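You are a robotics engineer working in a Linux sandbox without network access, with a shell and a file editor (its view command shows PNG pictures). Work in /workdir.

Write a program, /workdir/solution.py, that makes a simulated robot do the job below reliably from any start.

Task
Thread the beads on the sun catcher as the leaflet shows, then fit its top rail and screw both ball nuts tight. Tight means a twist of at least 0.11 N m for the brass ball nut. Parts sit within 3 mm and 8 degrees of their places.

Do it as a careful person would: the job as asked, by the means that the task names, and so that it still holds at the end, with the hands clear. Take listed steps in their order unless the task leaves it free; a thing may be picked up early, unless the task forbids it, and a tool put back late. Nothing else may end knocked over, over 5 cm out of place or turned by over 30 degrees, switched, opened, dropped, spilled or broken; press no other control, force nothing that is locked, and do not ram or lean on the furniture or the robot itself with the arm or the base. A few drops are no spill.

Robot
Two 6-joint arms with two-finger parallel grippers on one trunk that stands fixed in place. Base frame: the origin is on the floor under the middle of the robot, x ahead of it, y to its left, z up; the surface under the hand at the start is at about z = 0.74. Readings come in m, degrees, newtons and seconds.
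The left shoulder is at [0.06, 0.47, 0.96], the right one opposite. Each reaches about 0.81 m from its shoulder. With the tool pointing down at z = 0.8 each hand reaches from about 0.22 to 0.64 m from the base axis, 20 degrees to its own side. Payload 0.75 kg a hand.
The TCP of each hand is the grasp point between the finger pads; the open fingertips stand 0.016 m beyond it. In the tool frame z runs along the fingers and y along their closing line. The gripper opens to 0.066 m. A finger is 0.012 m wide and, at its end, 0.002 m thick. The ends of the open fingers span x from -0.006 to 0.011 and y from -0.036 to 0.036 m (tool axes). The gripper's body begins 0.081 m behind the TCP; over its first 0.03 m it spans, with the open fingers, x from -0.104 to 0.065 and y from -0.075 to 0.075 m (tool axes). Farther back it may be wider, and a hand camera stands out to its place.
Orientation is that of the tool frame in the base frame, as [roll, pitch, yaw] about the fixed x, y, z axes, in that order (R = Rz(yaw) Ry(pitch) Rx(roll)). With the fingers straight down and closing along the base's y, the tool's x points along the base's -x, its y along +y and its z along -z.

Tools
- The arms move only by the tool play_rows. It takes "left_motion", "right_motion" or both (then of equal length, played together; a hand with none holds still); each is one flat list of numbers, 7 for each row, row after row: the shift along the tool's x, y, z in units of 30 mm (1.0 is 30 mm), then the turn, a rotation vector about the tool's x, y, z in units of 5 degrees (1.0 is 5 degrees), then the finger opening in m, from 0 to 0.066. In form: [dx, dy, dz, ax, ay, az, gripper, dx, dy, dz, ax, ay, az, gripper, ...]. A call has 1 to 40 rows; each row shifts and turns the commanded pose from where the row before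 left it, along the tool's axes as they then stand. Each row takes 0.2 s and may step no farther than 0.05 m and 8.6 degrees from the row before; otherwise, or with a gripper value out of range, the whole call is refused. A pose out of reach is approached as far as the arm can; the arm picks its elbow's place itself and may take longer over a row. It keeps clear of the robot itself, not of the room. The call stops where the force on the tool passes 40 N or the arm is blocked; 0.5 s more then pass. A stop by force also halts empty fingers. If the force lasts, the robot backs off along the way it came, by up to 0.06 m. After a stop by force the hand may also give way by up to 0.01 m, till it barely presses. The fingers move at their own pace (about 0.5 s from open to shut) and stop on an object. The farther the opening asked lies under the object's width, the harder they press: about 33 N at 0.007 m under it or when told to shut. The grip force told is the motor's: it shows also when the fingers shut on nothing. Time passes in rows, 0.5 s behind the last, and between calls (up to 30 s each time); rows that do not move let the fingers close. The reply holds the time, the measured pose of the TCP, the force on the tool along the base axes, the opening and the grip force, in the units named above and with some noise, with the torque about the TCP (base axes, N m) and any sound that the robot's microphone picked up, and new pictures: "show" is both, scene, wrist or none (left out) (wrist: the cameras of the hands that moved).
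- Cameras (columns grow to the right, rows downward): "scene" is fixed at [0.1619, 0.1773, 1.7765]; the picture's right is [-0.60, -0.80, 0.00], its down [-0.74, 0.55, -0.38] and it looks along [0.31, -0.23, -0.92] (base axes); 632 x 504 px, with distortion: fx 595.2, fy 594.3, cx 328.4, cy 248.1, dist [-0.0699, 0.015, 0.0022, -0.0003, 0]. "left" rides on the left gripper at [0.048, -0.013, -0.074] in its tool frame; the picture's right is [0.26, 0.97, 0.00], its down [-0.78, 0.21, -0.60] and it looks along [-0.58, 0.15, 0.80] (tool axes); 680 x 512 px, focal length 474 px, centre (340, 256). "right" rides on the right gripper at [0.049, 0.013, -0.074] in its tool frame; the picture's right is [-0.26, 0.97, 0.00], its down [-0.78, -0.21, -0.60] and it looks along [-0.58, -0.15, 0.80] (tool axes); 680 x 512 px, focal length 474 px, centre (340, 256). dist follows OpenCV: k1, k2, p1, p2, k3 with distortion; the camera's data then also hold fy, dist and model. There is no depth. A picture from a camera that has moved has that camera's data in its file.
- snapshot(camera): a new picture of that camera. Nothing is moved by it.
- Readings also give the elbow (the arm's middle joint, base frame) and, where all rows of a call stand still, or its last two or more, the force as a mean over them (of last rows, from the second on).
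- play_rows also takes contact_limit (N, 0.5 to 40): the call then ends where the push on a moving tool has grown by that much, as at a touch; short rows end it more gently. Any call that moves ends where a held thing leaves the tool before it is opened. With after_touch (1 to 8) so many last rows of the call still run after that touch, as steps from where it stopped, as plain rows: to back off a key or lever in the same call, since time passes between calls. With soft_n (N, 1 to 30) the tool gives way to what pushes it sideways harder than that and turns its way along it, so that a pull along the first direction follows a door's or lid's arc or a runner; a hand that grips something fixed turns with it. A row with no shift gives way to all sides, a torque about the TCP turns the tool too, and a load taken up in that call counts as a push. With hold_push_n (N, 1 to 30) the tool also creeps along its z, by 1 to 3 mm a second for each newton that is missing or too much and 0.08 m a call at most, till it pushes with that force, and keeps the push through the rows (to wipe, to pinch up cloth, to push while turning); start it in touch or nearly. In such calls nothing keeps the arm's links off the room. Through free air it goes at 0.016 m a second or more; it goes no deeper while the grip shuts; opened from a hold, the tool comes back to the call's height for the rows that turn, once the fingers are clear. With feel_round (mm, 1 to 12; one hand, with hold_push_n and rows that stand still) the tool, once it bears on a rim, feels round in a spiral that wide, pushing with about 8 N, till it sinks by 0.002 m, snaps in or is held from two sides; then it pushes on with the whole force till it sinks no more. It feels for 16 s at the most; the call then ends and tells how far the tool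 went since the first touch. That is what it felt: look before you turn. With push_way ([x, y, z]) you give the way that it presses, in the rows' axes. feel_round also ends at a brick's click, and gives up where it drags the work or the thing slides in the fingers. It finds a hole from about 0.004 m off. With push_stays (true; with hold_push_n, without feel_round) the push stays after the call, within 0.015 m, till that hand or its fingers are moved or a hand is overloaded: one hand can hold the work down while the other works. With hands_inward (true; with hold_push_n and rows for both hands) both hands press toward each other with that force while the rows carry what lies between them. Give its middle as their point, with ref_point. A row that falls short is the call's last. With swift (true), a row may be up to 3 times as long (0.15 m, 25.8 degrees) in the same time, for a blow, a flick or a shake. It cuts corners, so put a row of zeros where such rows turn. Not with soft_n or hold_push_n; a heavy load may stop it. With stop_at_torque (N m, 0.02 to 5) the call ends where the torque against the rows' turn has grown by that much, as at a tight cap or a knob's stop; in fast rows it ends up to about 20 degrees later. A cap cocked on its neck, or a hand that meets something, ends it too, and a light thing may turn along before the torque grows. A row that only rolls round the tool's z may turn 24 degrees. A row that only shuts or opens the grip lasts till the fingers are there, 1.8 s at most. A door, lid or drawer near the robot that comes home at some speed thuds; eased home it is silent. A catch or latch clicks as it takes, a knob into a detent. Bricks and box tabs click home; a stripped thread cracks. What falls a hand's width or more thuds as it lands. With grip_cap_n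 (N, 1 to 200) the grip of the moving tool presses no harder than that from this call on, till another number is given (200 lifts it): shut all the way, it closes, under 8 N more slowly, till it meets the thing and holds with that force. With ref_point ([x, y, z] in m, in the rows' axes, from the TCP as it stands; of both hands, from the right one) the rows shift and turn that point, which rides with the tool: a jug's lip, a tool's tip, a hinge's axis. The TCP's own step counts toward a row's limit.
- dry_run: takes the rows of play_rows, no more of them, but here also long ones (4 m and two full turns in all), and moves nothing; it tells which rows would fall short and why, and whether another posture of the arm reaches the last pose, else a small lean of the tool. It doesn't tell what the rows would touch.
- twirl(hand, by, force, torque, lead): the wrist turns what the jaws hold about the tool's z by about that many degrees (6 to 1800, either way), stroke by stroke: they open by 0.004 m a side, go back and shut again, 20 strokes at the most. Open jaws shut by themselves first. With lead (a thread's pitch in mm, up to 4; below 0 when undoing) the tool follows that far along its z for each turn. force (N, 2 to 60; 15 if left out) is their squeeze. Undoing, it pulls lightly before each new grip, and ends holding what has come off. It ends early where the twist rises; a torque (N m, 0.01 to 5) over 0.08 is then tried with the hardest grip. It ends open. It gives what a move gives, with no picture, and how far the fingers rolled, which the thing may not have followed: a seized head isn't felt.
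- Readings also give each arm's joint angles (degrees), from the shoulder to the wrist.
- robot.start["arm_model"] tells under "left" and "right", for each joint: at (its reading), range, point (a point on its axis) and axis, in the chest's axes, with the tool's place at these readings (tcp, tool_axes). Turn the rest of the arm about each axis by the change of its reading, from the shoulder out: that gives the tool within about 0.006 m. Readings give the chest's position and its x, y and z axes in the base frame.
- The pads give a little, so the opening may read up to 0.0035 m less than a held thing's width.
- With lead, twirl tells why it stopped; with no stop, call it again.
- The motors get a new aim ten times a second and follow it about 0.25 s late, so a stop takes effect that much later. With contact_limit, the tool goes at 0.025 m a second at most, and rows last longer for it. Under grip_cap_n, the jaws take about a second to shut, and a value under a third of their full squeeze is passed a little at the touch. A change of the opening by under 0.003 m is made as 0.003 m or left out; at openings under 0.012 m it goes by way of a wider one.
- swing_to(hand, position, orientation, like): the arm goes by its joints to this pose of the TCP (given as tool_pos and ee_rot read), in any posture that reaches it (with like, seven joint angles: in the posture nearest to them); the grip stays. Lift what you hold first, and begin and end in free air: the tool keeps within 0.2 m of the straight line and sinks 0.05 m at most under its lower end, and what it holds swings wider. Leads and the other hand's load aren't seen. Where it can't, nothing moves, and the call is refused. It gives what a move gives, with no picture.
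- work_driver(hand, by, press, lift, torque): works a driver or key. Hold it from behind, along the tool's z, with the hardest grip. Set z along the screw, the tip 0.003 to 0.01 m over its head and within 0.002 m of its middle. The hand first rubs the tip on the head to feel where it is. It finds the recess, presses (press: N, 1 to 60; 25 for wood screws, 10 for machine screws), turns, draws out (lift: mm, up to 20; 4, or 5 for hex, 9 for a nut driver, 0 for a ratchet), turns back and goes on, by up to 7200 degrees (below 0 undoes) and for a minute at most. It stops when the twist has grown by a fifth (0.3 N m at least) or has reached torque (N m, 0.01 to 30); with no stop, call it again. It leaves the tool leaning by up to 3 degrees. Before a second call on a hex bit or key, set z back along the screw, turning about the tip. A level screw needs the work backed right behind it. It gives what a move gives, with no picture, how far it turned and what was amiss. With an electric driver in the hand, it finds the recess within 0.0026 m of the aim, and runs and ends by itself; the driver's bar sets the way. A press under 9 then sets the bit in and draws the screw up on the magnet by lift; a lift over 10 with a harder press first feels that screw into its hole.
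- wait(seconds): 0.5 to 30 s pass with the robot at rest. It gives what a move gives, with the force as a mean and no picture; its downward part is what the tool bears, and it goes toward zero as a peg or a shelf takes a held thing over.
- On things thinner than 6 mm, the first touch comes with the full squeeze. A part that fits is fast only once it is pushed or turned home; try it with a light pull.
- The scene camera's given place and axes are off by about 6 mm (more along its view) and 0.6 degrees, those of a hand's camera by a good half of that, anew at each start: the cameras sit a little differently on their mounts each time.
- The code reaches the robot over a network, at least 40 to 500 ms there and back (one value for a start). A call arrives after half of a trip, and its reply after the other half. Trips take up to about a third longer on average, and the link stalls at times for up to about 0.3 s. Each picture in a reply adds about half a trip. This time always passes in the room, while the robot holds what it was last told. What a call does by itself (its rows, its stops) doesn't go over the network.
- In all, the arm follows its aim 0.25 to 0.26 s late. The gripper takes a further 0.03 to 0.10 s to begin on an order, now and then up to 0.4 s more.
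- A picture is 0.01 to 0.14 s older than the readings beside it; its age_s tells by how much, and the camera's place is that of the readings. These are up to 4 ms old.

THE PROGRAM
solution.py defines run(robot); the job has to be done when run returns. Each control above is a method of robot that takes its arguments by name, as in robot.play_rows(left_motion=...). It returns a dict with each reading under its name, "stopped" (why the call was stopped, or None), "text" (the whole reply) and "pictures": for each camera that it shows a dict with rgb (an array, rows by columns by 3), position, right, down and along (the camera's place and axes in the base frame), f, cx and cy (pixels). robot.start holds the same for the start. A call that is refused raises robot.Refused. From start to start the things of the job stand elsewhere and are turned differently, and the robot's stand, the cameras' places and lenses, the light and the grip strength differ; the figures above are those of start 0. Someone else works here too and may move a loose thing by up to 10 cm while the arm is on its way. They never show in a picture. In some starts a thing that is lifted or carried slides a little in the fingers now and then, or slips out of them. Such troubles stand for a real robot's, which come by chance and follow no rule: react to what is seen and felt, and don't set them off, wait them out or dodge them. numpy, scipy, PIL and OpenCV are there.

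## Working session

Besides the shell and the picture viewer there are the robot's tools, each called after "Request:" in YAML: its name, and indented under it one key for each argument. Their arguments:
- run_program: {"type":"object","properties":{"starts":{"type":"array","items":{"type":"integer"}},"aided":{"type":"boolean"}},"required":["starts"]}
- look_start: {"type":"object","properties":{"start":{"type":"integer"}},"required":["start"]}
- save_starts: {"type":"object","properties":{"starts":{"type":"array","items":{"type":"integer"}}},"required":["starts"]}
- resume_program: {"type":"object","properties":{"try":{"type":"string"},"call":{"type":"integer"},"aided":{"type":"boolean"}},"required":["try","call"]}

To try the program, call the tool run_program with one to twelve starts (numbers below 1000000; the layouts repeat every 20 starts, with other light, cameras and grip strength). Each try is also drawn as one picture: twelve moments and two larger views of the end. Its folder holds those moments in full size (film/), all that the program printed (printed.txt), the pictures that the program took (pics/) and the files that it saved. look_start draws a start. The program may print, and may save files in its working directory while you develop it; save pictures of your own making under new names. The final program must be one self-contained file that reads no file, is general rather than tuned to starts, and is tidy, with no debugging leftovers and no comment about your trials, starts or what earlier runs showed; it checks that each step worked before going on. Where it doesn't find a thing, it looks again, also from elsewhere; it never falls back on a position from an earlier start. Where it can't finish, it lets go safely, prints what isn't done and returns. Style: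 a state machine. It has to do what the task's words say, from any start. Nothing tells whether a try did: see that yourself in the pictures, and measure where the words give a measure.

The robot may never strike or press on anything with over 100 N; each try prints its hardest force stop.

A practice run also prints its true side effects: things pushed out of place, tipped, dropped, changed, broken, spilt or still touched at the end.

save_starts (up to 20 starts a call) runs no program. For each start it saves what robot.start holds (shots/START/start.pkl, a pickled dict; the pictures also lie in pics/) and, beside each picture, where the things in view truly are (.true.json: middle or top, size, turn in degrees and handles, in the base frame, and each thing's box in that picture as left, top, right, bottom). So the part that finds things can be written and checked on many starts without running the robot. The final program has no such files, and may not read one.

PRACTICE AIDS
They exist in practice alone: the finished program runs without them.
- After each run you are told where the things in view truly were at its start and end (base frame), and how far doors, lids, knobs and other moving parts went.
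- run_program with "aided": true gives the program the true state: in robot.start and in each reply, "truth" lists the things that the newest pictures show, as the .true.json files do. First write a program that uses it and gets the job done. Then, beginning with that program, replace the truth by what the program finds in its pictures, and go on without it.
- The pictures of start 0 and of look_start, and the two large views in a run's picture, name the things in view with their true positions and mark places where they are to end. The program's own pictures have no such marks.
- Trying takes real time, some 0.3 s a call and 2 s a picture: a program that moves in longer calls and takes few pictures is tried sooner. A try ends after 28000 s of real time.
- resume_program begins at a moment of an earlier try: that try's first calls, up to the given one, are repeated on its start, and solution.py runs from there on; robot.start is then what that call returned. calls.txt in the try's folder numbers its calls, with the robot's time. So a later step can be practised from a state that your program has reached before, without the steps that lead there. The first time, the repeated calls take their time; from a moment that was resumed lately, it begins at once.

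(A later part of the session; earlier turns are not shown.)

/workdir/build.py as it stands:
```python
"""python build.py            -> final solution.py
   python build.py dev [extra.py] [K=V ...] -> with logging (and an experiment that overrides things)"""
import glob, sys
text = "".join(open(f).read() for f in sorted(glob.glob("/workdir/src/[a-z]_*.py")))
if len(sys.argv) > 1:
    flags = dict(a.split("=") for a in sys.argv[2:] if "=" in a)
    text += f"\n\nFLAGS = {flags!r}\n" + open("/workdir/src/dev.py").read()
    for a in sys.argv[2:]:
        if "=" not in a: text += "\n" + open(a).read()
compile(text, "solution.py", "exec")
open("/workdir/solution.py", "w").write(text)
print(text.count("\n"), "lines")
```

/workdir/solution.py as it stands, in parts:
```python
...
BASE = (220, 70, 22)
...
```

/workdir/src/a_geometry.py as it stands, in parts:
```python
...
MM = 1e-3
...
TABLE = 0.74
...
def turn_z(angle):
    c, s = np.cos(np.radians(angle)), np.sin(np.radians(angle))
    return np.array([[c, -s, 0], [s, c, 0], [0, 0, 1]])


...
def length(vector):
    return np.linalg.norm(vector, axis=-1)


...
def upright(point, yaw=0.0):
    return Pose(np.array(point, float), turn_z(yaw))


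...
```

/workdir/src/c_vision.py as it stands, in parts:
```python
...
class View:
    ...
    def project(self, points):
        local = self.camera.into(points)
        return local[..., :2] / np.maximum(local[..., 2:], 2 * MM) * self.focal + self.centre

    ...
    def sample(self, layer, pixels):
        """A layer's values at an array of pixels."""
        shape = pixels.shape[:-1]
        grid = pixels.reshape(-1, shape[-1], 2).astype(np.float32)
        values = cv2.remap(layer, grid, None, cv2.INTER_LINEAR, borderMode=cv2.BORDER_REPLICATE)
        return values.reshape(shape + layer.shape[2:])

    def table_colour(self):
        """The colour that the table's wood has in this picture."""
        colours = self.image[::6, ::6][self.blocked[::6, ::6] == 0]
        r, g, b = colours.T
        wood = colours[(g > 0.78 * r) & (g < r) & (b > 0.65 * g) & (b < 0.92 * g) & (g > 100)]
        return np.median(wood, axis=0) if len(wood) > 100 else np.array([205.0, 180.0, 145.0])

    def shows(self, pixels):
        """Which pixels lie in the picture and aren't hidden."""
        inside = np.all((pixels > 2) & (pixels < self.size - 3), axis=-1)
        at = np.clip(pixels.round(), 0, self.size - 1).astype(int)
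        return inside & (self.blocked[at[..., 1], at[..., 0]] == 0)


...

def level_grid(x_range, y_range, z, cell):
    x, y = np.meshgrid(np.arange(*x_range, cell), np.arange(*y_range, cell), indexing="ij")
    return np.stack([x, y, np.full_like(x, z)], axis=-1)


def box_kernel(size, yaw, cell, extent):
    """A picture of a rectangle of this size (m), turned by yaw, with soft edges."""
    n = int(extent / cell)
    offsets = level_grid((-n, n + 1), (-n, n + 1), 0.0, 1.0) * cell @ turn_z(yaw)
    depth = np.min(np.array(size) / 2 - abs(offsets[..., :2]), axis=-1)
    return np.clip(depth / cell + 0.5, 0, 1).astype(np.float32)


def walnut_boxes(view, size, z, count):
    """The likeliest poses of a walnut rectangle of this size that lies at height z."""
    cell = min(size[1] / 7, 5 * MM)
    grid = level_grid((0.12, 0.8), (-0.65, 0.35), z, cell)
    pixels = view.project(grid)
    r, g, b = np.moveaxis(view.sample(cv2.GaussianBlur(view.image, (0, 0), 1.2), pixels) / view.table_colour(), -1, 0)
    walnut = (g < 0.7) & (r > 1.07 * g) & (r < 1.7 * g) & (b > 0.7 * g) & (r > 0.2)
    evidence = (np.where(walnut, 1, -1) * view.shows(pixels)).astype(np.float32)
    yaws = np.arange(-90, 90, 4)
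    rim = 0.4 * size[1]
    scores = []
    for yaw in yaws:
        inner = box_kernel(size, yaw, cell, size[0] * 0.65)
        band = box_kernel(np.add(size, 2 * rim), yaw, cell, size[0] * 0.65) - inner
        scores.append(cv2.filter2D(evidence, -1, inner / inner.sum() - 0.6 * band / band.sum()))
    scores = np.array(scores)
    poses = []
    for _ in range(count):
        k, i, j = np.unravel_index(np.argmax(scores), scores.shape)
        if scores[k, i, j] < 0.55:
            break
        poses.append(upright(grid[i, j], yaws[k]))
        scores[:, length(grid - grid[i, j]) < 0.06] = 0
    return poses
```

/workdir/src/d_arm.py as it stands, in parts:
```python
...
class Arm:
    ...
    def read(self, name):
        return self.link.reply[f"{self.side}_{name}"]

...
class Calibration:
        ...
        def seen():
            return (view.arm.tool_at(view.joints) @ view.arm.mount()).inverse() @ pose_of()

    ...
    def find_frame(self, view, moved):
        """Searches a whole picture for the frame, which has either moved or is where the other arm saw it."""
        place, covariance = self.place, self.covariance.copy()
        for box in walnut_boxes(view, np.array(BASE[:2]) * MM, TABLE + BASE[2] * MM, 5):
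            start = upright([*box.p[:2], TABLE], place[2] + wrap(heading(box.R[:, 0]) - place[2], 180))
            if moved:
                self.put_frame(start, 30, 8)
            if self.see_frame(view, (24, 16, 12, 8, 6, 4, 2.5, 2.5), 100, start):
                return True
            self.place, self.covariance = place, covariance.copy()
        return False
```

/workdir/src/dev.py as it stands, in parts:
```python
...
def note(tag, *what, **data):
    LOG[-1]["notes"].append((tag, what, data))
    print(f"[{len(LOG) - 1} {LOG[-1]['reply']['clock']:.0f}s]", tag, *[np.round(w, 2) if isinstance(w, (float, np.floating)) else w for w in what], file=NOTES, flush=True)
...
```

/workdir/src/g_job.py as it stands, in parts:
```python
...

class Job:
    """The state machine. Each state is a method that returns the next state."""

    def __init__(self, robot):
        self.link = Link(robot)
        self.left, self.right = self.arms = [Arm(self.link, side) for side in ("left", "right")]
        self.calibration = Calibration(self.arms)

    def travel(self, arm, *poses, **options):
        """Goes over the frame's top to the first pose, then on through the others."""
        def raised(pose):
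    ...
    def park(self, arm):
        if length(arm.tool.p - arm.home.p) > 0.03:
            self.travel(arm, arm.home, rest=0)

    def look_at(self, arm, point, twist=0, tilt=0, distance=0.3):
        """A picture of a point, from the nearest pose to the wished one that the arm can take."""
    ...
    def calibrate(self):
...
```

View /workdir/tmp/m.png

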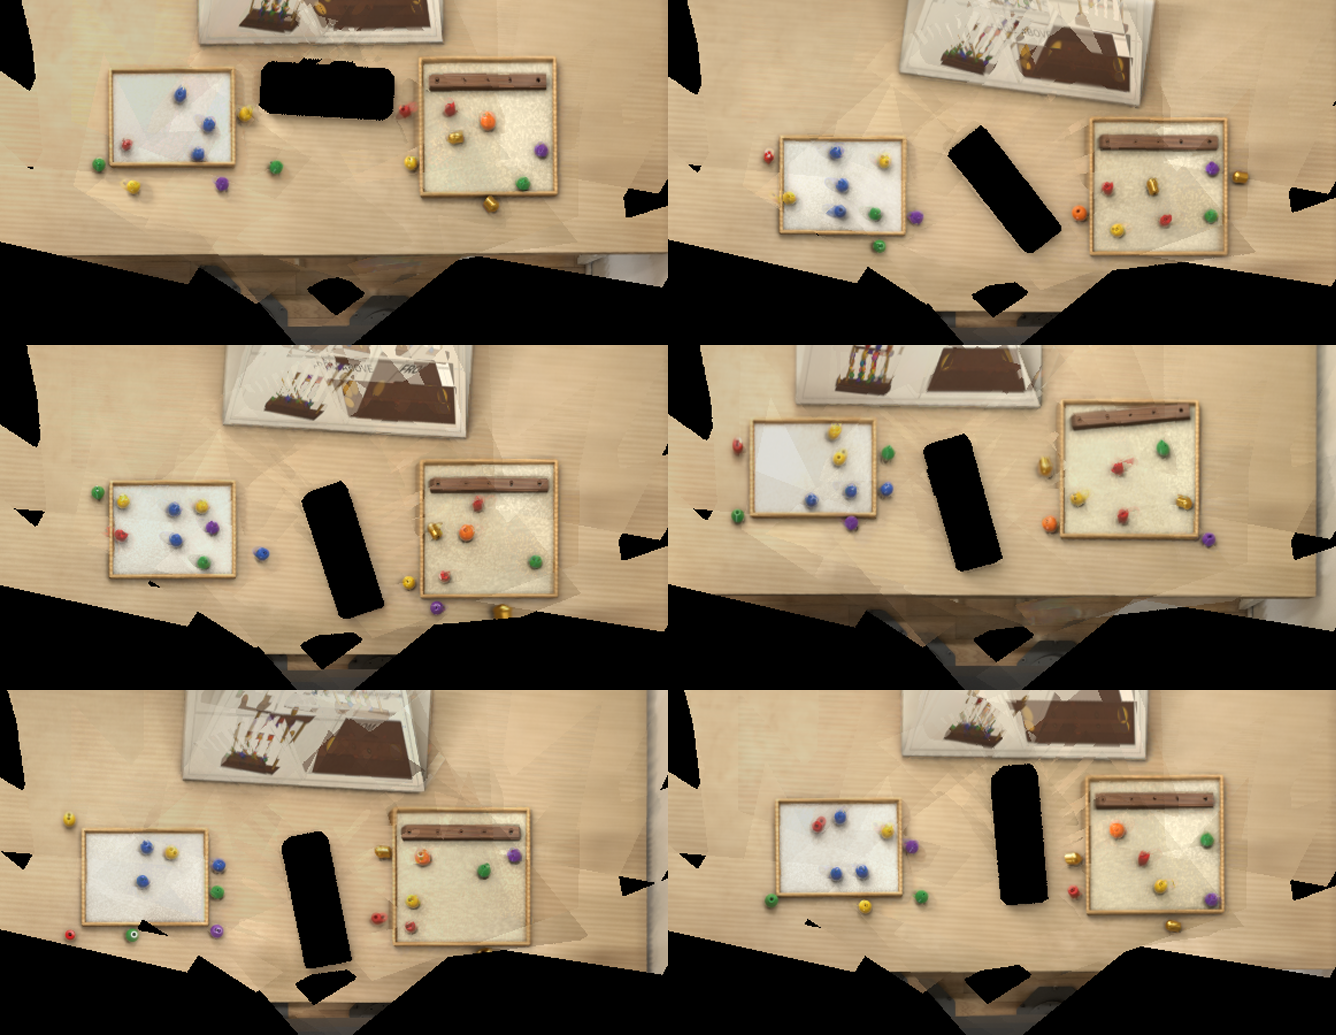

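```bash
cd /workdir && python - <<'E'
s=open('src/c_vision.py').read()
a=s.index("def level_grid(")
s=s[:a]+'''def level_grid(x_range, y_range, z, cell):
    x, y = np.meshgrid(np.arange(*x_range, cell), np.arange(*y_range, cell), indexing="ij")
    return np.stack([x, y, np.full_like(x, z)], axis=-1)


def box_kernel(size, yaw, cell, extent):
    """A picture of a rectangle of this size, turned by yaw, with soft edges."""
    n = int(extent / cell)
    offsets = level_grid((-n, n + 1), (-n, n + 1), 0.0, 1.0) * cell @ turn_z(yaw)
    depth = np.min(np.array(size) / 2 - abs(offsets[..., :2]), axis=-1)
    return np.clip(depth / cell + 0.5, 0, 1).astype(np.float32)


class Plan:
    """What some views show at one height, as seen from above. Colours are told in shares of the table's."""

    # Lowest and highest hue, least saturation and least brightness.
    PAINTS = {"red": (-12, 15, 0.5, 0.42), "orange": (17, 31, 0.62, 0.6), "gold": (35, 57, 0.56, 0.3),
              "green": (90, 150, 0.35, 0.15), "blue": (200, 245, 0.35, 0.15), "purple": (255, 305, 0.3, 0.15)}

    def __init__(self, views, z, cell=2 * MM, x_range=(0.14, 0.78), y_range=(-0.66, 0.52)):
        self.cell, self.grid = cell, level_grid(x_range, y_range, z, cell)
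        layers = []
        for view in views:
            pixels = view.project(self.grid)
            colours = view.sample(cv2.GaussianBlur(view.image, (0, 0), 1.0), pixels) / view.table_colour()
            layers.append(np.where(view.shows(pixels)[..., None], colours, np.inf))
        layers = np.sort(layers, axis=0)
        count = np.isfinite(layers).sum(axis=0, keepdims=True)
        middle = sum(np.take_along_axis(layers, np.maximum(k, 0), 0)[0] for k in ((count - 1) // 2, count // 2)) / 2
        self.seen = count[0, ..., 0] > 0
        self.colours = np.where(self.seen[..., None], middle, 1).astype(np.float32)
        self.r, self.g, self.b = np.moveaxis(self.colours, -1, 0)
        hue, self.saturation, self.value = cv2.split(cv2.cvtColor(self.colours * np.float32([0.8, 0.7, 0.55]),
                                                                  cv2.COLOR_RGB2HSV))
        self.hue = (hue + 30) % 360 - 30

    @property
    def walnut(self):
        return (self.g < 0.7) & (self.r > 1.07 * self.g) & (self.r < 1.7 * self.g) & (self.b > 0.7 * self.g) & (self.r > 0.2)

    def painted(self, paint):
        low, high, saturation, value = self.PAINTS[paint]
        return (self.hue > low) & (self.hue < high) & (self.saturation > saturation) & (self.value > value)

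    def density(self, paint):
        """How much of a bead-sized patch around each cell has this paint."""
        return cv2.GaussianBlur(self.painted(paint).astype(np.float32), (0, 0), 6 * MM / self.cell)

    def boxes(self, mask, size, yaws, rim, count=1):
        """The likeliest poses of a rectangle that the mask fills and that has none of it in a rim around it."""
        evidence = (np.where(mask, 1, -1) * self.seen).astype(np.float32)
        extent = length(np.add(size, 2 * rim)) / 2
        scores = []
        for yaw in yaws:
            inner = box_kernel(size, yaw, self.cell, extent)
            band = box_kernel(np.add(size, 2 * rim), yaw, self.cell, extent) - inner
            scores.append(cv2.filter2D(evidence, -1, inner / inner.sum() - 0.6 * band / band.sum(),
                                       borderType=cv2.BORDER_CONSTANT))
        scores, poses = np.array(scores), []
        while len(poses) < count and scores.max() > 0.55:
            k, i, j = np.unravel_index(np.argmax(scores), scores.shape)
            poses.append(upright(self.grid[i, j], yaws[k]))
            scores[:, length(self.grid - self.grid[i, j]) < 0.06] = 0
        return poses
'''
open('src/c_vision.py','w').write(s)
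s=open('src/d_arm.py').read()
s=s.replace('''        for box in walnut_boxes(view, np.array(BASE[:2]) * MM, TABLE + BASE[2] * MM, 5):
''','''        plan = Plan([view], TABLE + BASE[2] * MM, 5 * MM)
        for box in plan.boxes(plan.walnut, np.array(BASE[:2]) * MM, np.arange(-90, 90, 4), 28 * MM, 5):
''')
open('src/d_arm.py','w').write(s)
s=open('src/g_job.py').read()
s=s.replace('''

class Job:''','''
# Where each camera is aimed to see its side of the table: x, y and the tool's tilt.
SURVEY = {"left": ((0.28, 0.32, -20), (0.42, 0.32, -10), (0.56, 0.28, -5), (0.55, 0.1, -5), (0.4, 0.1, -10),
                   (0.27, 0.04, -15)),
          "right": ((0.28, -0.46, -20), (0.42, -0.46, -10), (0.56, -0.44, -5), (0.55, -0.25, -5), (0.4, -0.25, -10),
                    (0.27, -0.2, -15))}


class Job:''')
open('src/g_job.py','w').write(s)
E
cat > e3.py <<'E'
def work(self):
    V=self.calibrate(); note('calibrated',len(V),self.calibration.place,self.left.errors,self.right.errors)
    for arm in self.arms:
        for x,y,tilt in SURVEY[arm.side]:
            self.look_at(arm,np.array([x,y,TABLE]),0,tilt,0.34);note('survey')
        self.park(arm)
Job.work=work
E
python build.py dev e3.py
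```

```text
991 lines
```

Request:
run_program:
  starts: [2,5,8,10,11,12,13,14,15,16,17,18]
  aided: true

```text
start 2: the program ran to its end; ended at 87 s after 40 calls; force stops 0; side effects: none; picture: runs/012_start2/film.png
truly, at the start (base frame, m): sun catcher frame middle [0.431, -0.149, 0.812], turned 59.0 degrees; big blue round bead middle [0.371, 0.149, 0.75], turned -91.0 degrees; big green bicone bead middle [0.325, 0.017, 0.75], turned 124.0 degrees; big yellow round bead middle [0.413, -0.315, 0.755], turned 115.0 degrees; big red barrel bead middle [0.483, -0.309, 0.755], turned -26.0 degrees; big purple bicone bead middle [0.492, 0.019, 0.75], turned -153.0 degrees; big green bicone bead middle [0.334, -0.324, 0.75], turned 102.0 degrees; big yellow round bead middle [0.499, 0.235, 0.755], turned 83.0 degrees; big orange round bead middle [0.395, -0.37, 0.755], turned 114.0 degrees; big blue round bead middle [0.421, 0.022, 0.75], turned 138.0 degrees; big red barrel bead middle [0.485, -0.405, 0.755], turned -69.0 degrees; big blue round bead middle [0.446, 0.159, 0.755], turned 140.0 degrees; big green bicone bead middle [0.404, 0.242, 0.755], turned -172.0 degrees; big yellow round bead middle [0.509, 0.15, 0.755], turned -136.0 degrees; big red barrel bead middle [0.467, 0.236, 0.755], turned -54.0 degrees; big purple bicone bead middle [0.337, -0.503, 0.751], turned 10.0 degrees
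truly, at the end (base frame, m): sun catcher frame middle [0.431, -0.149, 0.812], turned 59.0 degrees; big blue round bead middle [0.371, 0.149, 0.75], turned -91.0 degrees; big green bicone bead middle [0.325, 0.017, 0.75], turned 124.0 degrees; big yellow round bead middle [0.413, -0.315, 0.755], turned 115.0 degrees; big red barrel bead middle [0.483, -0.309, 0.755], turned -26.0 degrees; big purple bicone bead middle [0.492, 0.019, 0.75], turned -153.0 degrees; big green bicone bead middle [0.334, -0.324, 0.75], turned 102.0 degrees; big yellow round bead middle [0.499, 0.235, 0.755], turned 83.0 degrees; big orange round bead middle [0.395, -0.37, 0.755], turned 114.0 degrees; big blue round bead middle [0.421, 0.022, 0.75], turned 138.0 degrees; big red barrel bead middle [0.485, -0.405, 0.755], turned -69.0 degrees; big blue round bead middle [0.446, 0.159, 0.755], turned 140.0 degrees; big green bicone bead middle [0.404, 0.242, 0.755], turned -172.0 degrees; big yellow round bead middle [0.509, 0.15, 0.755], turned -136.0 degrees; big red barrel bead middle [0.467, 0.236, 0.755], turned -54.0 degrees; big purple bicone bead middle [0.337, -0.503, 0.751], turned 10.0 degrees
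cpu 2 calls 41

start 5: the program ran to its end; ended at 85 s after 40 calls; force stops 0; side effects: none; picture: runs/012_start5/film.png
truly, at the start (base frame, m): sun catcher frame middle [0.379, -0.097, 0.812], turned -162.0 degrees; big blue round bead middle [0.45, 0.198, 0.755], turned 84.0 degrees; big green bicone bead middle [0.358, 0.146, 0.755], turned -58.0 degrees; big yellow round bead middle [0.324, -0.21, 0.75], turned -81.0 degrees; big red barrel bead middle [0.457, -0.33, 0.755], turned -19.0 degrees; big purple bicone bead middle [0.418, 0.131, 0.755], turned -90.0 degrees; big green bicone bead middle [0.359, -0.43, 0.755], turned 180.0 degrees; big yellow round bead middle [0.464, 0.286, 0.755], turned 12.0 degrees; big orange round bead middle [0.408, -0.31, 0.755], turned -17.0 degrees; big blue round bead middle [0.396, 0.194, 0.755], turned 115.0 degrees; big red barrel bead middle [0.333, -0.273, 0.755], turned -148.0 degrees; big blue round bead middle [0.374, 0.044, 0.75], turned 39.0 degrees; big green bicone bead middle [0.482, 0.33, 0.75], turned 10.0 degrees; big yellow round bead middle [0.455, 0.15, 0.755], turned -6.0 degrees; big red barrel bead middle [0.404, 0.289, 0.755], turned -127.0 degrees; big purple bicone bead middle [0.28, -0.259, 0.75], turned 66.0 degrees
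truly, at the end (base frame, m): sun catcher frame middle [0.379, -0.097, 0.812], turned -162.0 degrees; big blue round bead middle [0.45, 0.198, 0.755], turned 84.0 degrees; big green bicone bead middle [0.358, 0.146, 0.755], turned -58.0 degrees; big yellow round bead middle [0.324, -0.21, 0.75], turned -81.0 degrees; big red barrel bead middle [0.457, -0.33, 0.755], turned -19.0 degrees; big purple bicone bead middle [0.418, 0.131, 0.755], turned -90.0 degrees; big green bicone bead middle [0.359, -0.43, 0.755], turned 180.0 degrees; big yellow round bead middle [0.464, 0.286, 0.755], turned 12.0 degrees; big orange round bead middle [0.408, -0.31, 0.755], turned -17.0 degrees; big blue round bead middle [0.396, 0.194, 0.755], turned 115.0 degrees; big red barrel bead middle [0.333, -0.273, 0.755], turned -148.0 degrees; big blue round bead middle [0.374, 0.044, 0.75], turned 39.0 degrees; big green bicone bead middle [0.482, 0.33, 0.75], turned 10.0 degrees; big yellow round bead middle [0.455, 0.15, 0.755], turned -6.0 degrees; big red barrel bead middle [0.404, 0.289, 0.755], turned -127.0 degrees; big purple bicone bead middle [0.28, -0.259, 0.75], turned 66.0 degrees
cpu 2 calls 41

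start 8: the program ran to its end; ended at 90 s after 40 calls; force stops 0; side effects: none; picture: runs/012_start8/film.png
truly, at the start (base frame, m): sun catcher frame middle [0.376, -0.048, 0.812], turned 11.0 degrees; big blue round bead middle [0.437, 0.121, 0.75], turned -87.0 degrees; big green bicone bead middle [0.391, 0.124, 0.75], turned -180.0 degrees; big yellow round bead middle [0.373, -0.216, 0.755], turned 172.0 degrees; big red barrel bead middle [0.329, -0.212, 0.755], turned 39.0 degrees; big purple bicone bead middle [0.323, 0.125, 0.75], turned -17.0 degrees; big green bicone bead middle [0.426, -0.338, 0.755], turned -116.0 degrees; big yellow round bead middle [0.517, 0.381, 0.75], turned -65.0 degrees; big orange round bead middle [0.449, -0.234, 0.755], turned -172.0 degrees; big blue round bead middle [0.408, 0.254, 0.755], turned -153.0 degrees; big red barrel bead middle [0.344, -0.154, 0.75], turned -47.0 degrees; big blue round bead middle [0.467, 0.248, 0.755], turned -90.0 degrees; big green bicone bead middle [0.316, 0.272, 0.75], turned -89.0 degrees; big yellow round bead middle [0.458, 0.205, 0.755], turned -166.0 degrees; big red barrel bead middle [0.316, 0.38, 0.75], turned 119.0 degrees; big purple bicone bead middle [0.452, -0.392, 0.755], turned -107.0 degrees
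truly, at the end (base frame, m): sun catcher frame middle [0.376, -0.048, 0.812], turned 11.0 degrees; big blue round bead middle [0.437, 0.121, 0.75], turned -87.0 degrees; big green bicone bead middle [0.391, 0.124, 0.75], turned -180.0 degrees; big yellow round bead middle [0.373, -0.216, 0.755], turned 172.0 degrees; big red barrel bead middle [0.329, -0.212, 0.755], turned 39.0 degrees; big purple bicone bead middle [0.323, 0.125, 0.75], turned -17.0 degrees; big green bicone bead middle [0.426, -0.338, 0.755], turned -116.0 degrees; big yellow round bead middle [0.517, 0.381, 0.75], turned -65.0 degrees; big orange round bead middle [0.449, -0.234, 0.755], turned -172.0 degrees; big blue round bead middle [0.408, 0.254, 0.755], turned -153.0 degrees; big red barrel bead middle [0.344, -0.154, 0.75], turned -47.0 degrees; big blue round bead middle [0.467, 0.248, 0.755], turned -90.0 degrees; big green bicone bead middle [0.316, 0.272, 0.75], turned -89.0 degrees; big yellow round bead middle [0.458, 0.205, 0.755], turned -166.0 degrees; big red barrel bead middle [0.316, 0.38, 0.75], turned 119.0 degrees; big purple bicone bead middle [0.452, -0.392, 0.755], turned -107.0 degrees
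cpu 2 calls 41

start 10: the program ran to its end; ended at 85 s after 40 calls; force stops 0; side effects: none; picture: runs/012_start10/film.png
truly, at the start (base frame, m): sun catcher frame middle [0.371, -0.008, 0.812], turned -7.0 degrees; big blue round bead middle [0.366, 0.25, 0.755], turned -90.0 degrees; big green bicone bead middle [0.407, 0.245, 0.755], turned -89.0 degrees; big yellow round bead middle [0.29, -0.229, 0.755], turned -90.0 degrees; big red barrel bead middle [0.285, -0.157, 0.75], turned -7.0 degrees; big purple bicone bead middle [0.406, 0.119, 0.75], turned 84.0 degrees; big green bicone bead middle [0.315, -0.403, 0.755], turned -139.0 degrees; big yellow round bead middle [0.311, 0.333, 0.755], turned 31.0 degrees; big orange round bead middle [0.391, -0.209, 0.755], turned 149.0 degrees; big blue round bead middle [0.332, 0.105, 0.75], turned 57.0 degrees; big red barrel bead middle [0.353, -0.288, 0.755], turned 73.0 degrees; big blue round bead middle [0.36, 0.205, 0.755], turned -74.0 degrees; big green bicone bead middle [0.39, 0.378, 0.75], turned -30.0 degrees; big yellow round bead middle [0.28, 0.1, 0.75], turned -24.0 degrees; big red barrel bead middle [0.44, 0.381, 0.75], turned -157.0 degrees; big purple bicone bead middle [0.391, -0.4, 0.755], turned 58.0 degrees
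truly, at the end (base frame, m): sun catcher frame middle [0.371, -0.008, 0.812], turned -7.0 degrees; big blue round bead middle [0.366, 0.25, 0.755], turned -90.0 degrees; big green bicone bead middle [0.407, 0.245, 0.755], turned -89.0 degrees; big yellow round bead middle [0.29, -0.229, 0.755], turned -90.0 degrees; big red barrel bead middle [0.285, -0.157, 0.75], turned -7.0 degrees; big purple bicone bead middle [0.406, 0.119, 0.75], turned 84.0 degrees; big green bicone bead middle [0.315, -0.403, 0.755], turned -139.0 degrees; big yellow round bead middle [0.311, 0.333, 0.755], turned 31.0 degrees; big orange round bead middle [0.391, -0.209, 0.755], turned 149.0 degrees; big blue round bead middle [0.332, 0.105, 0.75], turned 57.0 degrees; big red barrel bead middle [0.353, -0.288, 0.755], turned 73.0 degrees; big blue round bead middle [0.36, 0.205, 0.755], turned -74.0 degrees; big green bicone bead middle [0.39, 0.378, 0.75], turned -30.0 degrees; big yellow round bead middle [0.28, 0.1, 0.75], turned -24.0 degrees; big red barrel bead middle [0.44, 0.381, 0.75], turned -157.0 degrees; big purple bicone bead middle [0.391, -0.4, 0.755], turned 58.0 degrees
cpu 2 calls 41

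start 11: the program ran to its end; ended at 83 s after 40 calls; force stops 0; side effects: none; picture: runs/012_start11/film.png
truly, at the start (base frame, m): sun catcher frame middle [0.491, -0.043, 0.812], turned 2.0 degrees; big blue round bead middle [0.555, 0.195, 0.755], turned -92.0 degrees; big green bicone bead middle [0.5, 0.07, 0.75], turned 75.0 degrees; big yellow round bead middle [0.538, -0.334, 0.755], turned 80.0 degrees; big red barrel bead middle [0.48, -0.299, 0.755], turned -178.0 degrees; big purple bicone bead middle [0.544, 0.126, 0.755], turned 164.0 degrees; big green bicone bead middle [0.379, -0.293, 0.75], turned -112.0 degrees; big yellow round bead middle [0.628, 0.078, 0.75], turned -110.0 degrees; big orange round bead middle [0.531, -0.277, 0.755], turned 34.0 degrees; big blue round bead middle [0.513, 0.217, 0.755], turned -94.0 degrees; big red barrel bead middle [0.542, -0.208, 0.75], turned 178.0 degrees; big blue round bead middle [0.567, 0.074, 0.75], turned 164.0 degrees; big green bicone bead middle [0.352, 0.299, 0.75], turned -83.0 degrees; big yellow round bead middle [0.448, 0.045, 0.75], turned -95.0 degrees; big red barrel bead middle [0.454, 0.331, 0.75], turned -176.0 degrees; big purple bicone bead middle [0.454, -0.444, 0.755], turned 49.0 degrees
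truly, at the end (base frame, m): sun catcher frame middle [0.491, -0.043, 0.812], turned 2.0 degrees; big blue round bead middle [0.555, 0.195, 0.755], turned -92.0 degrees; big green bicone bead middle [0.5, 0.07, 0.75], turned 75.0 degrees; big yellow round bead middle [0.538, -0.334, 0.755], turned 80.0 degrees; big red barrel bead middle [0.48, -0.299, 0.755], turned -178.0 degrees; big purple bicone bead middle [0.544, 0.126, 0.755], turned 164.0 degrees; big green bicone bead middle [0.379, -0.293, 0.75], turned -112.0 degrees; big yellow round bead middle [0.628, 0.078, 0.75], turned -110.0 degrees; big orange round bead middle [0.531, -0.277, 0.755], turned 34.0 degrees; big blue round bead middle [0.513, 0.217, 0.755], turned -94.0 degrees; big red barrel bead middle [0.542, -0.208, 0.75], turned 178.0 degrees; big blue round bead middle [0.567, 0.074, 0.75], turned 164.0 degrees; big green bicone bead middle [0.352, 0.299, 0.75], turned -83.0 degrees; big yellow round bead middle [0.448, 0.045, 0.75], turned -95.0 degrees; big red barrel bead middle [0.454, 0.331, 0.75], turned -176.0 degrees; big purple bicone bead middle [0.454, -0.444, 0.755], turned 49.0 degrees
cpu 2 calls 41

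start 12: the program ran to its end; ended at 103 s after 40 calls; force stops 0; side effects: none; picture: runs/012_start12/film.png
truly, at the start (base frame, m): sun catcher frame middle [0.532, -0.022, 0.812], turned -99.0 degrees; big blue round bead middle [0.415, 0.113, 0.75], turned 86.0 degrees; big green bicone bead middle [0.383, 0.218, 0.755], turned 56.0 degrees; big yellow round bead middle [0.436, -0.297, 0.755], turned 180.0 degrees; big red barrel bead middle [0.383, -0.319, 0.755], turned 99.0 degrees; big purple bicone bead middle [0.438, 0.196, 0.755], turned -86.0 degrees; big green bicone bead middle [0.333, -0.343, 0.75], turned -92.0 degrees; big yellow round bead middle [0.481, 0.333, 0.755], turned -86.0 degrees; big orange round bead middle [0.499, -0.315, 0.755], turned -159.0 degrees; big blue round bead middle [0.513, 0.125, 0.75], turned 176.0 degrees; big red barrel bead middle [0.493, -0.165, 0.75], turned 37.0 degrees; big blue round bead middle [0.482, 0.266, 0.755], turned -86.0 degrees; big green bicone bead middle [0.39, 0.307, 0.755], turned 87.0 degrees; big yellow round bead middle [0.491, 0.195, 0.755], turned -86.0 degrees; big red barrel bead middle [0.426, 0.348, 0.755], turned -87.0 degrees; big purple bicone bead middle [0.497, -0.421, 0.755], turned 150.0 degrees
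truly, at the end (base frame, m): sun catcher frame middle [0.532, -0.022, 0.812], turned -99.0 degrees; big blue round bead middle [0.415, 0.113, 0.75], turned 86.0 degrees; big green bicone bead middle [0.383, 0.218, 0.755], turned 56.0 degrees; big yellow round bead middle [0.436, -0.297, 0.755], turned 180.0 degrees; big red barrel bead middle [0.383, -0.319, 0.755], turned 99.0 degrees; big purple bicone bead middle [0.438, 0.196, 0.755], turned -86.0 degrees; big green bicone bead middle [0.333, -0.343, 0.75], turned -92.0 degrees; big yellow round bead middle [0.481, 0.333, 0.755], turned -86.0 degrees; big orange round bead middle [0.499, -0.315, 0.755], turned -159.0 degrees; big blue round bead middle [0.513, 0.125, 0.75], turned 176.0 degrees; big red barrel bead middle [0.493, -0.165, 0.75], turned 37.0 degrees; big blue round bead middle [0.482, 0.266, 0.755], turned -86.0 degrees; big green bicone bead middle [0.39, 0.307, 0.755], turned 87.0 degrees; big yellow round bead middle [0.491, 0.195, 0.755], turned -86.0 degrees; big red barrel bead middle [0.426, 0.348, 0.755], turned -87.0 degrees; big purple bicone bead middle [0.497, -0.421, 0.755], turned 150.0 degrees
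cpu 2 calls 41

start 13: the program ran to its end; ended at 83 s after 40 calls; force stops 0; side effects: none; picture: runs/012_start13/film.png
truly, at the start (base frame, m): sun catcher frame middle [0.475, 0.005, 0.812], turned -87.0 degrees; big blue round bead middle [0.392, 0.12, 0.75], turned 17.0 degrees; big green bicone bead middle [0.349, 0.26, 0.755], turned -87.0 degrees; big yellow round bead middle [0.438, -0.323, 0.755], turned 106.0 degrees; big red barrel bead middle [0.36, -0.163, 0.75], turned -23.0 degrees; big purple bicone bead middle [0.328, 0.128, 0.75], turned 166.0 degrees; big green bicone bead middle [0.416, -0.404, 0.755], turned -121.0 degrees; big yellow round bead middle [0.357, 0.378, 0.75], turned 158.0 degrees; big orange round bead middle [0.396, -0.226, 0.755], turned 32.0 degrees; big blue round bead middle [0.421, 0.201, 0.755], turned -178.0 degrees; big red barrel bead middle [0.445, -0.153, 0.75], turned 149.0 degrees; big blue round bead middle [0.467, 0.248, 0.755], turned -90.0 degrees; big green bicone bead middle [0.52, 0.38, 0.75], turned -93.0 degrees; big yellow round bead middle [0.377, 0.188, 0.755], turned 98.0 degrees; big red barrel bead middle [0.349, 0.324, 0.755], turned 157.0 degrees; big purple bicone bead middle [0.317, -0.282, 0.755], turned -14.0 degrees
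truly, at the end (base frame, m): sun catcher frame middle [0.475, 0.005, 0.812], turned -87.0 degrees; big blue round bead middle [0.392, 0.12, 0.75], turned 17.0 degrees; big green bicone bead middle [0.349, 0.26, 0.755], turned -87.0 degrees; big yellow round bead middle [0.438, -0.323, 0.755], turned 106.0 degrees; big red barrel bead middle [0.36, -0.163, 0.75], turned -23.0 degrees; big purple bicone bead middle [0.328, 0.128, 0.75], turned 166.0 degrees; big green bicone bead middle [0.416, -0.404, 0.755], turned -121.0 degrees; big yellow round bead middle [0.357, 0.378, 0.75], turned 158.0 degrees; big orange round bead middle [0.396, -0.226, 0.755], turned 32.0 degrees; big blue round bead middle [0.421, 0.201, 0.755], turned -178.0 degrees; big red barrel bead middle [0.445, -0.153, 0.75], turned 149.0 degrees; big blue round bead middle [0.467, 0.248, 0.755], turned -90.0 degrees; big green bicone bead middle [0.52, 0.38, 0.75], turned -93.0 degrees; big yellow round bead middle [0.377, 0.188, 0.755], turned 98.0 degrees; big red barrel bead middle [0.349, 0.324, 0.755], turned 157.0 degrees; big purple bicone bead middle [0.317, -0.282, 0.755], turned -14.0 degrees
cpu 2 calls 41

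start 14: the program ran to its end; ended at 84 s after 40 calls; force stops 0; side effects: none; picture: runs/012_start14/film.png
truly, at the start (base frame, m): sun catcher frame middle [0.392, -0.055, 0.812], turned 32.0 degrees; big blue round bead middle [0.4, 0.147, 0.755], turned 15.0 degrees; big green bicone bead middle [0.353, 0.144, 0.755], turned -74.0 degrees; big yellow round bead middle [0.437, -0.251, 0.755], turned -25.0 degrees; big red barrel bead middle [0.358, -0.311, 0.755], turned -4.0 degrees; big purple bicone bead middle [0.351, 0.099, 0.755], turned -132.0 degrees; big green bicone bead middle [0.287, -0.473, 0.75], turned -100.0 degrees; big yellow round bead middle [0.37, 0.246, 0.755], turned -84.0 degrees; big orange round bead middle [0.409, -0.351, 0.755], turned -81.0 degrees; big blue round bead middle [0.368, 0.196, 0.755], turned -88.0 degrees; big red barrel bead middle [0.429, -0.289, 0.755], turned 5.0 degrees; big blue round bead middle [0.463, 0.192, 0.755], turned -88.0 degrees; big green bicone bead middle [0.395, 0.33, 0.75], turned 137.0 degrees; big yellow round bead middle [0.457, 0.155, 0.755], turned -1.0 degrees; big red barrel bead middle [0.464, 0.253, 0.755], turned -1.0 degrees; big purple bicone bead middle [0.337, -0.378, 0.755], turned 32.0 degrees
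truly, at the end (base frame, m): sun catcher frame middle [0.392, -0.055, 0.812], turned 32.0 degrees; big blue round bead middle [0.4, 0.147, 0.755], turned 15.0 degrees; big green bicone bead middle [0.353, 0.144, 0.755], turned -74.0 degrees; big yellow round bead middle [0.437, -0.251, 0.755], turned -25.0 degrees; big red barrel bead middle [0.358, -0.311, 0.755], turned -4.0 degrees; big purple bicone bead middle [0.351, 0.099, 0.755], turned -132.0 degrees; big green bicone bead middle [0.287, -0.473, 0.75], turned -100.0 degrees; big yellow round bead middle [0.37, 0.246, 0.755], turned -84.0 degrees; big orange round bead middle [0.409, -0.351, 0.755], turned -81.0 degrees; big blue round bead middle [0.368, 0.196, 0.755], turned -88.0 degrees; big red barrel bead middle [0.429, -0.289, 0.755], turned 5.0 degrees; big blue round bead middle [0.463, 0.192, 0.755], turned -88.0 degrees; big green bicone bead middle [0.395, 0.33, 0.75], turned 137.0 degrees; big yellow round bead middle [0.457, 0.155, 0.755], turned -1.0 degrees; big red barrel bead middle [0.464, 0.253, 0.755], turned -1.0 degrees; big purple bicone bead middle [0.337, -0.378, 0.755], turned 32.0 degrees
cpu 2 calls 41

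start 15: the program ran to its end; ended at 84 s after 40 calls; force stops 0; side effects: none; picture: runs/012_start15/film.png
truly, at the start (base frame, m): sun catcher frame middle [0.53, -0.107, 0.812], turned -19.0 degrees; big blue round bead middle [0.472, 0.198, 0.755], turned 154.0 degrees; big green bicone bead middle [0.436, 0.072, 0.75], turned -170.0 degrees; big yellow round bead middle [0.542, -0.27, 0.755], turned 3.0 degrees; big red barrel bead middle [0.441, -0.334, 0.755], turned -90.0 degrees; big purple bicone bead middle [0.476, 0.139, 0.755], turned 165.0 degrees; big green bicone bead middle [0.377, -0.404, 0.75], turned 154.0 degrees; big yellow round bead middle [0.586, 0.292, 0.755], turned 142.0 degrees; big orange round bead middle [0.546, -0.32, 0.755], turned -126.0 degrees; big blue round bead middle [0.422, 0.161, 0.75], turned 119.0 degrees; big red barrel bead middle [0.49, -0.254, 0.755], turned 22.0 degrees; big blue round bead middle [0.567, 0.198, 0.755], turned -90.0 degrees; big green bicone bead middle [0.587, 0.247, 0.755], turned 178.0 degrees; big yellow round bead middle [0.571, 0.127, 0.755], turned -90.0 degrees; big red barrel bead middle [0.502, 0.284, 0.755], turned 138.0 degrees; big purple bicone bead middle [0.377, -0.458, 0.75], turned 106.0 degrees
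truly, at the end (base frame, m): sun catcher frame middle [0.53, -0.107, 0.812], turned -19.0 degrees; big blue round bead middle [0.472, 0.198, 0.755], turned 154.0 degrees; big green bicone bead middle [0.436, 0.072, 0.75], turned -170.0 degrees; big yellow round bead middle [0.542, -0.27, 0.755], turned 3.0 degrees; big red barrel bead middle [0.441, -0.334, 0.755], turned -90.0 degrees; big purple bicone bead middle [0.476, 0.139, 0.755], turned 165.0 degrees; big green bicone bead middle [0.377, -0.404, 0.75], turned 154.0 degrees; big yellow round bead middle [0.586, 0.292, 0.755], turned 142.0 degrees; big orange round bead middle [0.546, -0.32, 0.755], turned -126.0 degrees; big blue round bead middle [0.422, 0.161, 0.75], turned 119.0 degrees; big blue round bead middle [0.567, 0.198, 0.755], turned -90.0 degrees; big green bicone bead middle [0.587, 0.247, 0.755], turned 178.0 degrees; big yellow round bead middle [0.571, 0.127, 0.755], turned -90.0 degrees; big red barrel bead middle [0.502, 0.284, 0.755], turned 138.0 degrees; big purple bicone bead middle [0.377, -0.458, 0.75], turned 106.0 degrees; top rail middle [0.593, -0.35, 0.75], turned -90.0 degrees
cpu 2 calls 41

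start 16: the program ran to its end; ended at 107 s after 40 calls; force stops 0; side effects: none; picture: runs/012_start16/film.png
truly, at the start (base frame, m): sun catcher frame middle [0.484, -0.152, 0.812], turned -15.0 degrees; big blue round bead middle [0.5, 0.01, 0.75], turned -53.0 degrees; big green bicone bead middle [0.421, 0.101, 0.75], turned -114.0 degrees; big yellow round bead middle [0.47, -0.26, 0.75], turned 16.0 degrees; big red barrel bead middle [0.529, -0.338, 0.755], turned -4.0 degrees; big purple bicone bead middle [0.565, 0.16, 0.755], turned 65.0 degrees; big green bicone bead middle [0.41, -0.391, 0.755], turned 51.0 degrees; big yellow round bead middle [0.624, 0.277, 0.75], turned -177.0 degrees; big orange round bead middle [0.565, -0.259, 0.75], turned -156.0 degrees; big blue round bead middle [0.57, 0.091, 0.755], turned 133.0 degrees; big red barrel bead middle [0.478, -0.393, 0.755], turned 24.0 degrees; big blue round bead middle [0.426, 0.003, 0.75], turned 26.0 degrees; big green bicone bead middle [0.412, 0.257, 0.75], turned -28.0 degrees; big yellow round bead middle [0.475, 0.107, 0.755], turned 9.0 degrees; big red barrel bead middle [0.577, 0.225, 0.755], turned 77.0 degrees; big purple bicone bead middle [0.442, -0.521, 0.755], turned 20.0 degrees
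truly, at the end (base frame, m): sun catcher frame middle [0.484, -0.152, 0.812], turned -15.0 degrees; big blue round bead middle [0.5, 0.01, 0.75], turned -53.0 degrees; big green bicone bead middle [0.421, 0.101, 0.75], turned -114.0 degrees; big yellow round bead middle [0.47, -0.26, 0.75], turned 16.0 degrees; big red barrel bead middle [0.529, -0.338, 0.755], turned -4.0 degrees; big purple bicone bead middle [0.565, 0.16, 0.755], turned 65.0 degrees; big green bicone bead middle [0.41, -0.391, 0.755], turned 51.0 degrees; big yellow round bead middle [0.624, 0.277, 0.75], turned -177.0 degrees; big orange round bead middle [0.565, -0.259, 0.75], turned -156.0 degrees; big blue round bead middle [0.57, 0.091, 0.755], turned 133.0 degrees; big red barrel bead middle [0.478, -0.393, 0.755], turned 24.0 degrees; big blue round bead middle [0.426, 0.003, 0.75], turned 26.0 degrees; big green bicone bead middle [0.412, 0.257, 0.75], turned -28.0 degrees; big yellow round bead middle [0.475, 0.107, 0.755], turned 9.0 degrees; big red barrel bead middle [0.577, 0.225, 0.755], turned 77.0 degrees; big purple bicone bead middle [0.442, -0.521, 0.755], turned 20.0 degrees
cpu 2 calls 41

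start 17: the program ran to its end; ended at 84 s after 40 calls; force stops 0; side effects: none; picture: runs/012_start17/film.png
truly, at the start (base frame, m): sun catcher frame middle [0.397, -0.087, 0.812], turned 32.0 degrees; big blue round bead middle [0.404, 0.212, 0.755], turned 0.0 degrees; big green bicone bead middle [0.478, 0.165, 0.755], turned 0.0 degrees; big yellow round bead middle [0.34, -0.279, 0.755], turned -90.0 degrees; big red barrel bead middle [0.433, -0.25, 0.755], turned -51.0 degrees; big purple bicone bead middle [0.374, 0.076, 0.75], turned -138.0 degrees; big green bicone bead middle [0.397, -0.45, 0.755], turned 87.0 degrees; big yellow round bead middle [0.32, 0.225, 0.755], turned -89.0 degrees; big orange round bead middle [0.447, -0.297, 0.755], turned -84.0 degrees; big blue round bead middle [0.449, 0.217, 0.755], turned 40.0 degrees; big red barrel bead middle [0.322, -0.206, 0.75], turned -62.0 degrees; big green bicone bead middle [0.329, 0.199, 0.755], turned -177.0 degrees; big yellow round bead middle [0.421, 0.089, 0.75], turned -24.0 degrees; big red barrel bead middle [0.498, 0.329, 0.75], turned 121.0 degrees; big purple bicone bead middle [0.386, -0.395, 0.755], turned -177.0 degrees; top rail middle [0.493, -0.35, 0.75], turned -90.0 degrees
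truly, at the end (base frame, m): sun catcher frame middle [0.397, -0.087, 0.812], turned 32.0 degrees; big blue round bead middle [0.404, 0.212, 0.755], turned 0.0 degrees; big green bicone bead middle [0.478, 0.165, 0.755], turned 0.0 degrees; big yellow round bead middle [0.34, -0.279, 0.755], turned -90.0 degrees; big red barrel bead middle [0.433, -0.25, 0.755], turned -51.0 degrees; big purple bicone bead middle [0.374, 0.076, 0.75], turned -138.0 degrees; big green bicone bead middle [0.397, -0.45, 0.755], turned 87.0 degrees; big yellow round bead middle [0.32, 0.225, 0.755], turned -89.0 degrees; big orange round bead middle [0.447, -0.297, 0.755], turned -84.0 degrees; big blue round bead middle [0.449, 0.217, 0.755], turned 40.0 degrees; big red barrel bead middle [0.322, -0.206, 0.75], turned -62.0 degrees; big blue round bead middle [0.321, 0.1, 0.75], turned 20.0 degrees; big green bicone bead middle [0.329, 0.199, 0.755], turned -177.0 degrees; big yellow round bead middle [0.421, 0.089, 0.75], turned -24.0 degrees; big red barrel bead middle [0.498, 0.329, 0.75], turned 121.0 degrees; big purple bicone bead middle [0.386, -0.395, 0.755], turned -177.0 degrees
cpu 2 calls 41

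start 18: the program ran to its end; ended at 89 s after 40 calls; force stops 0; side effects: none; picture: runs/012_start18/film.png
truly, at the start (base frame, m): sun catcher frame middle [0.462, -0.068, 0.812], turned 86.0 degrees; big blue round bead middle [0.418, 0.198, 0.755], turned 0.0 degrees; big green bicone bead middle [0.326, 0.17, 0.755], turned -36.0 degrees; big yellow round bead middle [0.428, -0.258, 0.755], turned -147.0 degrees; big red barrel bead middle [0.326, -0.361, 0.755], turned 97.0 degrees; big purple bicone bead middle [0.501, 0.147, 0.755], turned -83.0 degrees; big green bicone bead middle [0.335, -0.45, 0.755], turned 154.0 degrees; big yellow round bead middle [0.512, 0.316, 0.75], turned 180.0 degrees; big orange round bead middle [0.367, -0.281, 0.755], turned -40.0 degrees; big blue round bead middle [0.424, 0.076, 0.75], turned -106.0 degrees; big red barrel bead middle [0.437, -0.211, 0.75], turned 37.0 degrees; big blue round bead middle [0.356, 0.05, 0.75], turned 91.0 degrees; big green bicone bead middle [0.412, 0.266, 0.755], turned -42.0 degrees; big yellow round bead middle [0.478, 0.21, 0.755], turned 149.0 degrees; big red barrel bead middle [0.32, 0.316, 0.749], turned 169.0 degrees; big purple bicone bead middle [0.446, -0.445, 0.755], turned -171.0 degrees
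truly, at the end (base frame, m): sun catcher frame middle [0.462, -0.068, 0.812], turned 86.0 degrees; big blue round bead middle [0.418, 0.198, 0.755], turned 0.0 degrees; big green bicone bead middle [0.326, 0.17, 0.755], turned -36.0 degrees; big yellow round bead middle [0.428, -0.258, 0.755], turned -147.0 degrees; big red barrel bead middle [0.326, -0.361, 0.755], turned 97.0 degrees; big purple bicone bead middle [0.501, 0.147, 0.755], turned -83.0 degrees; big green bicone bead middle [0.335, -0.45, 0.755], turned 154.0 degrees; big yellow round bead middle [0.512, 0.316, 0.75], turned 180.0 degrees; big orange round bead middle [0.367, -0.281, 0.755], turned -40.0 degrees; big blue round bead middle [0.424, 0.076, 0.75], turned -106.0 degrees; big red barrel bead middle [0.437, -0.211, 0.75], turned 37.0 degrees; big blue round bead middle [0.356, 0.05, 0.75], turned 91.0 degrees; big green bicone bead middle [0.412, 0.266, 0.755], turned -42.0 degrees; big yellow round bead middle [0.478, 0.21, 0.755], turned 149.0 degrees; big red barrel bead middle [0.32, 0.316, 0.749], turned 169.0 degrees; big purple bicone bead middle [0.446, -0.445, 0.755], turned -171.0 degrees
cpu 2 calls 41
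```

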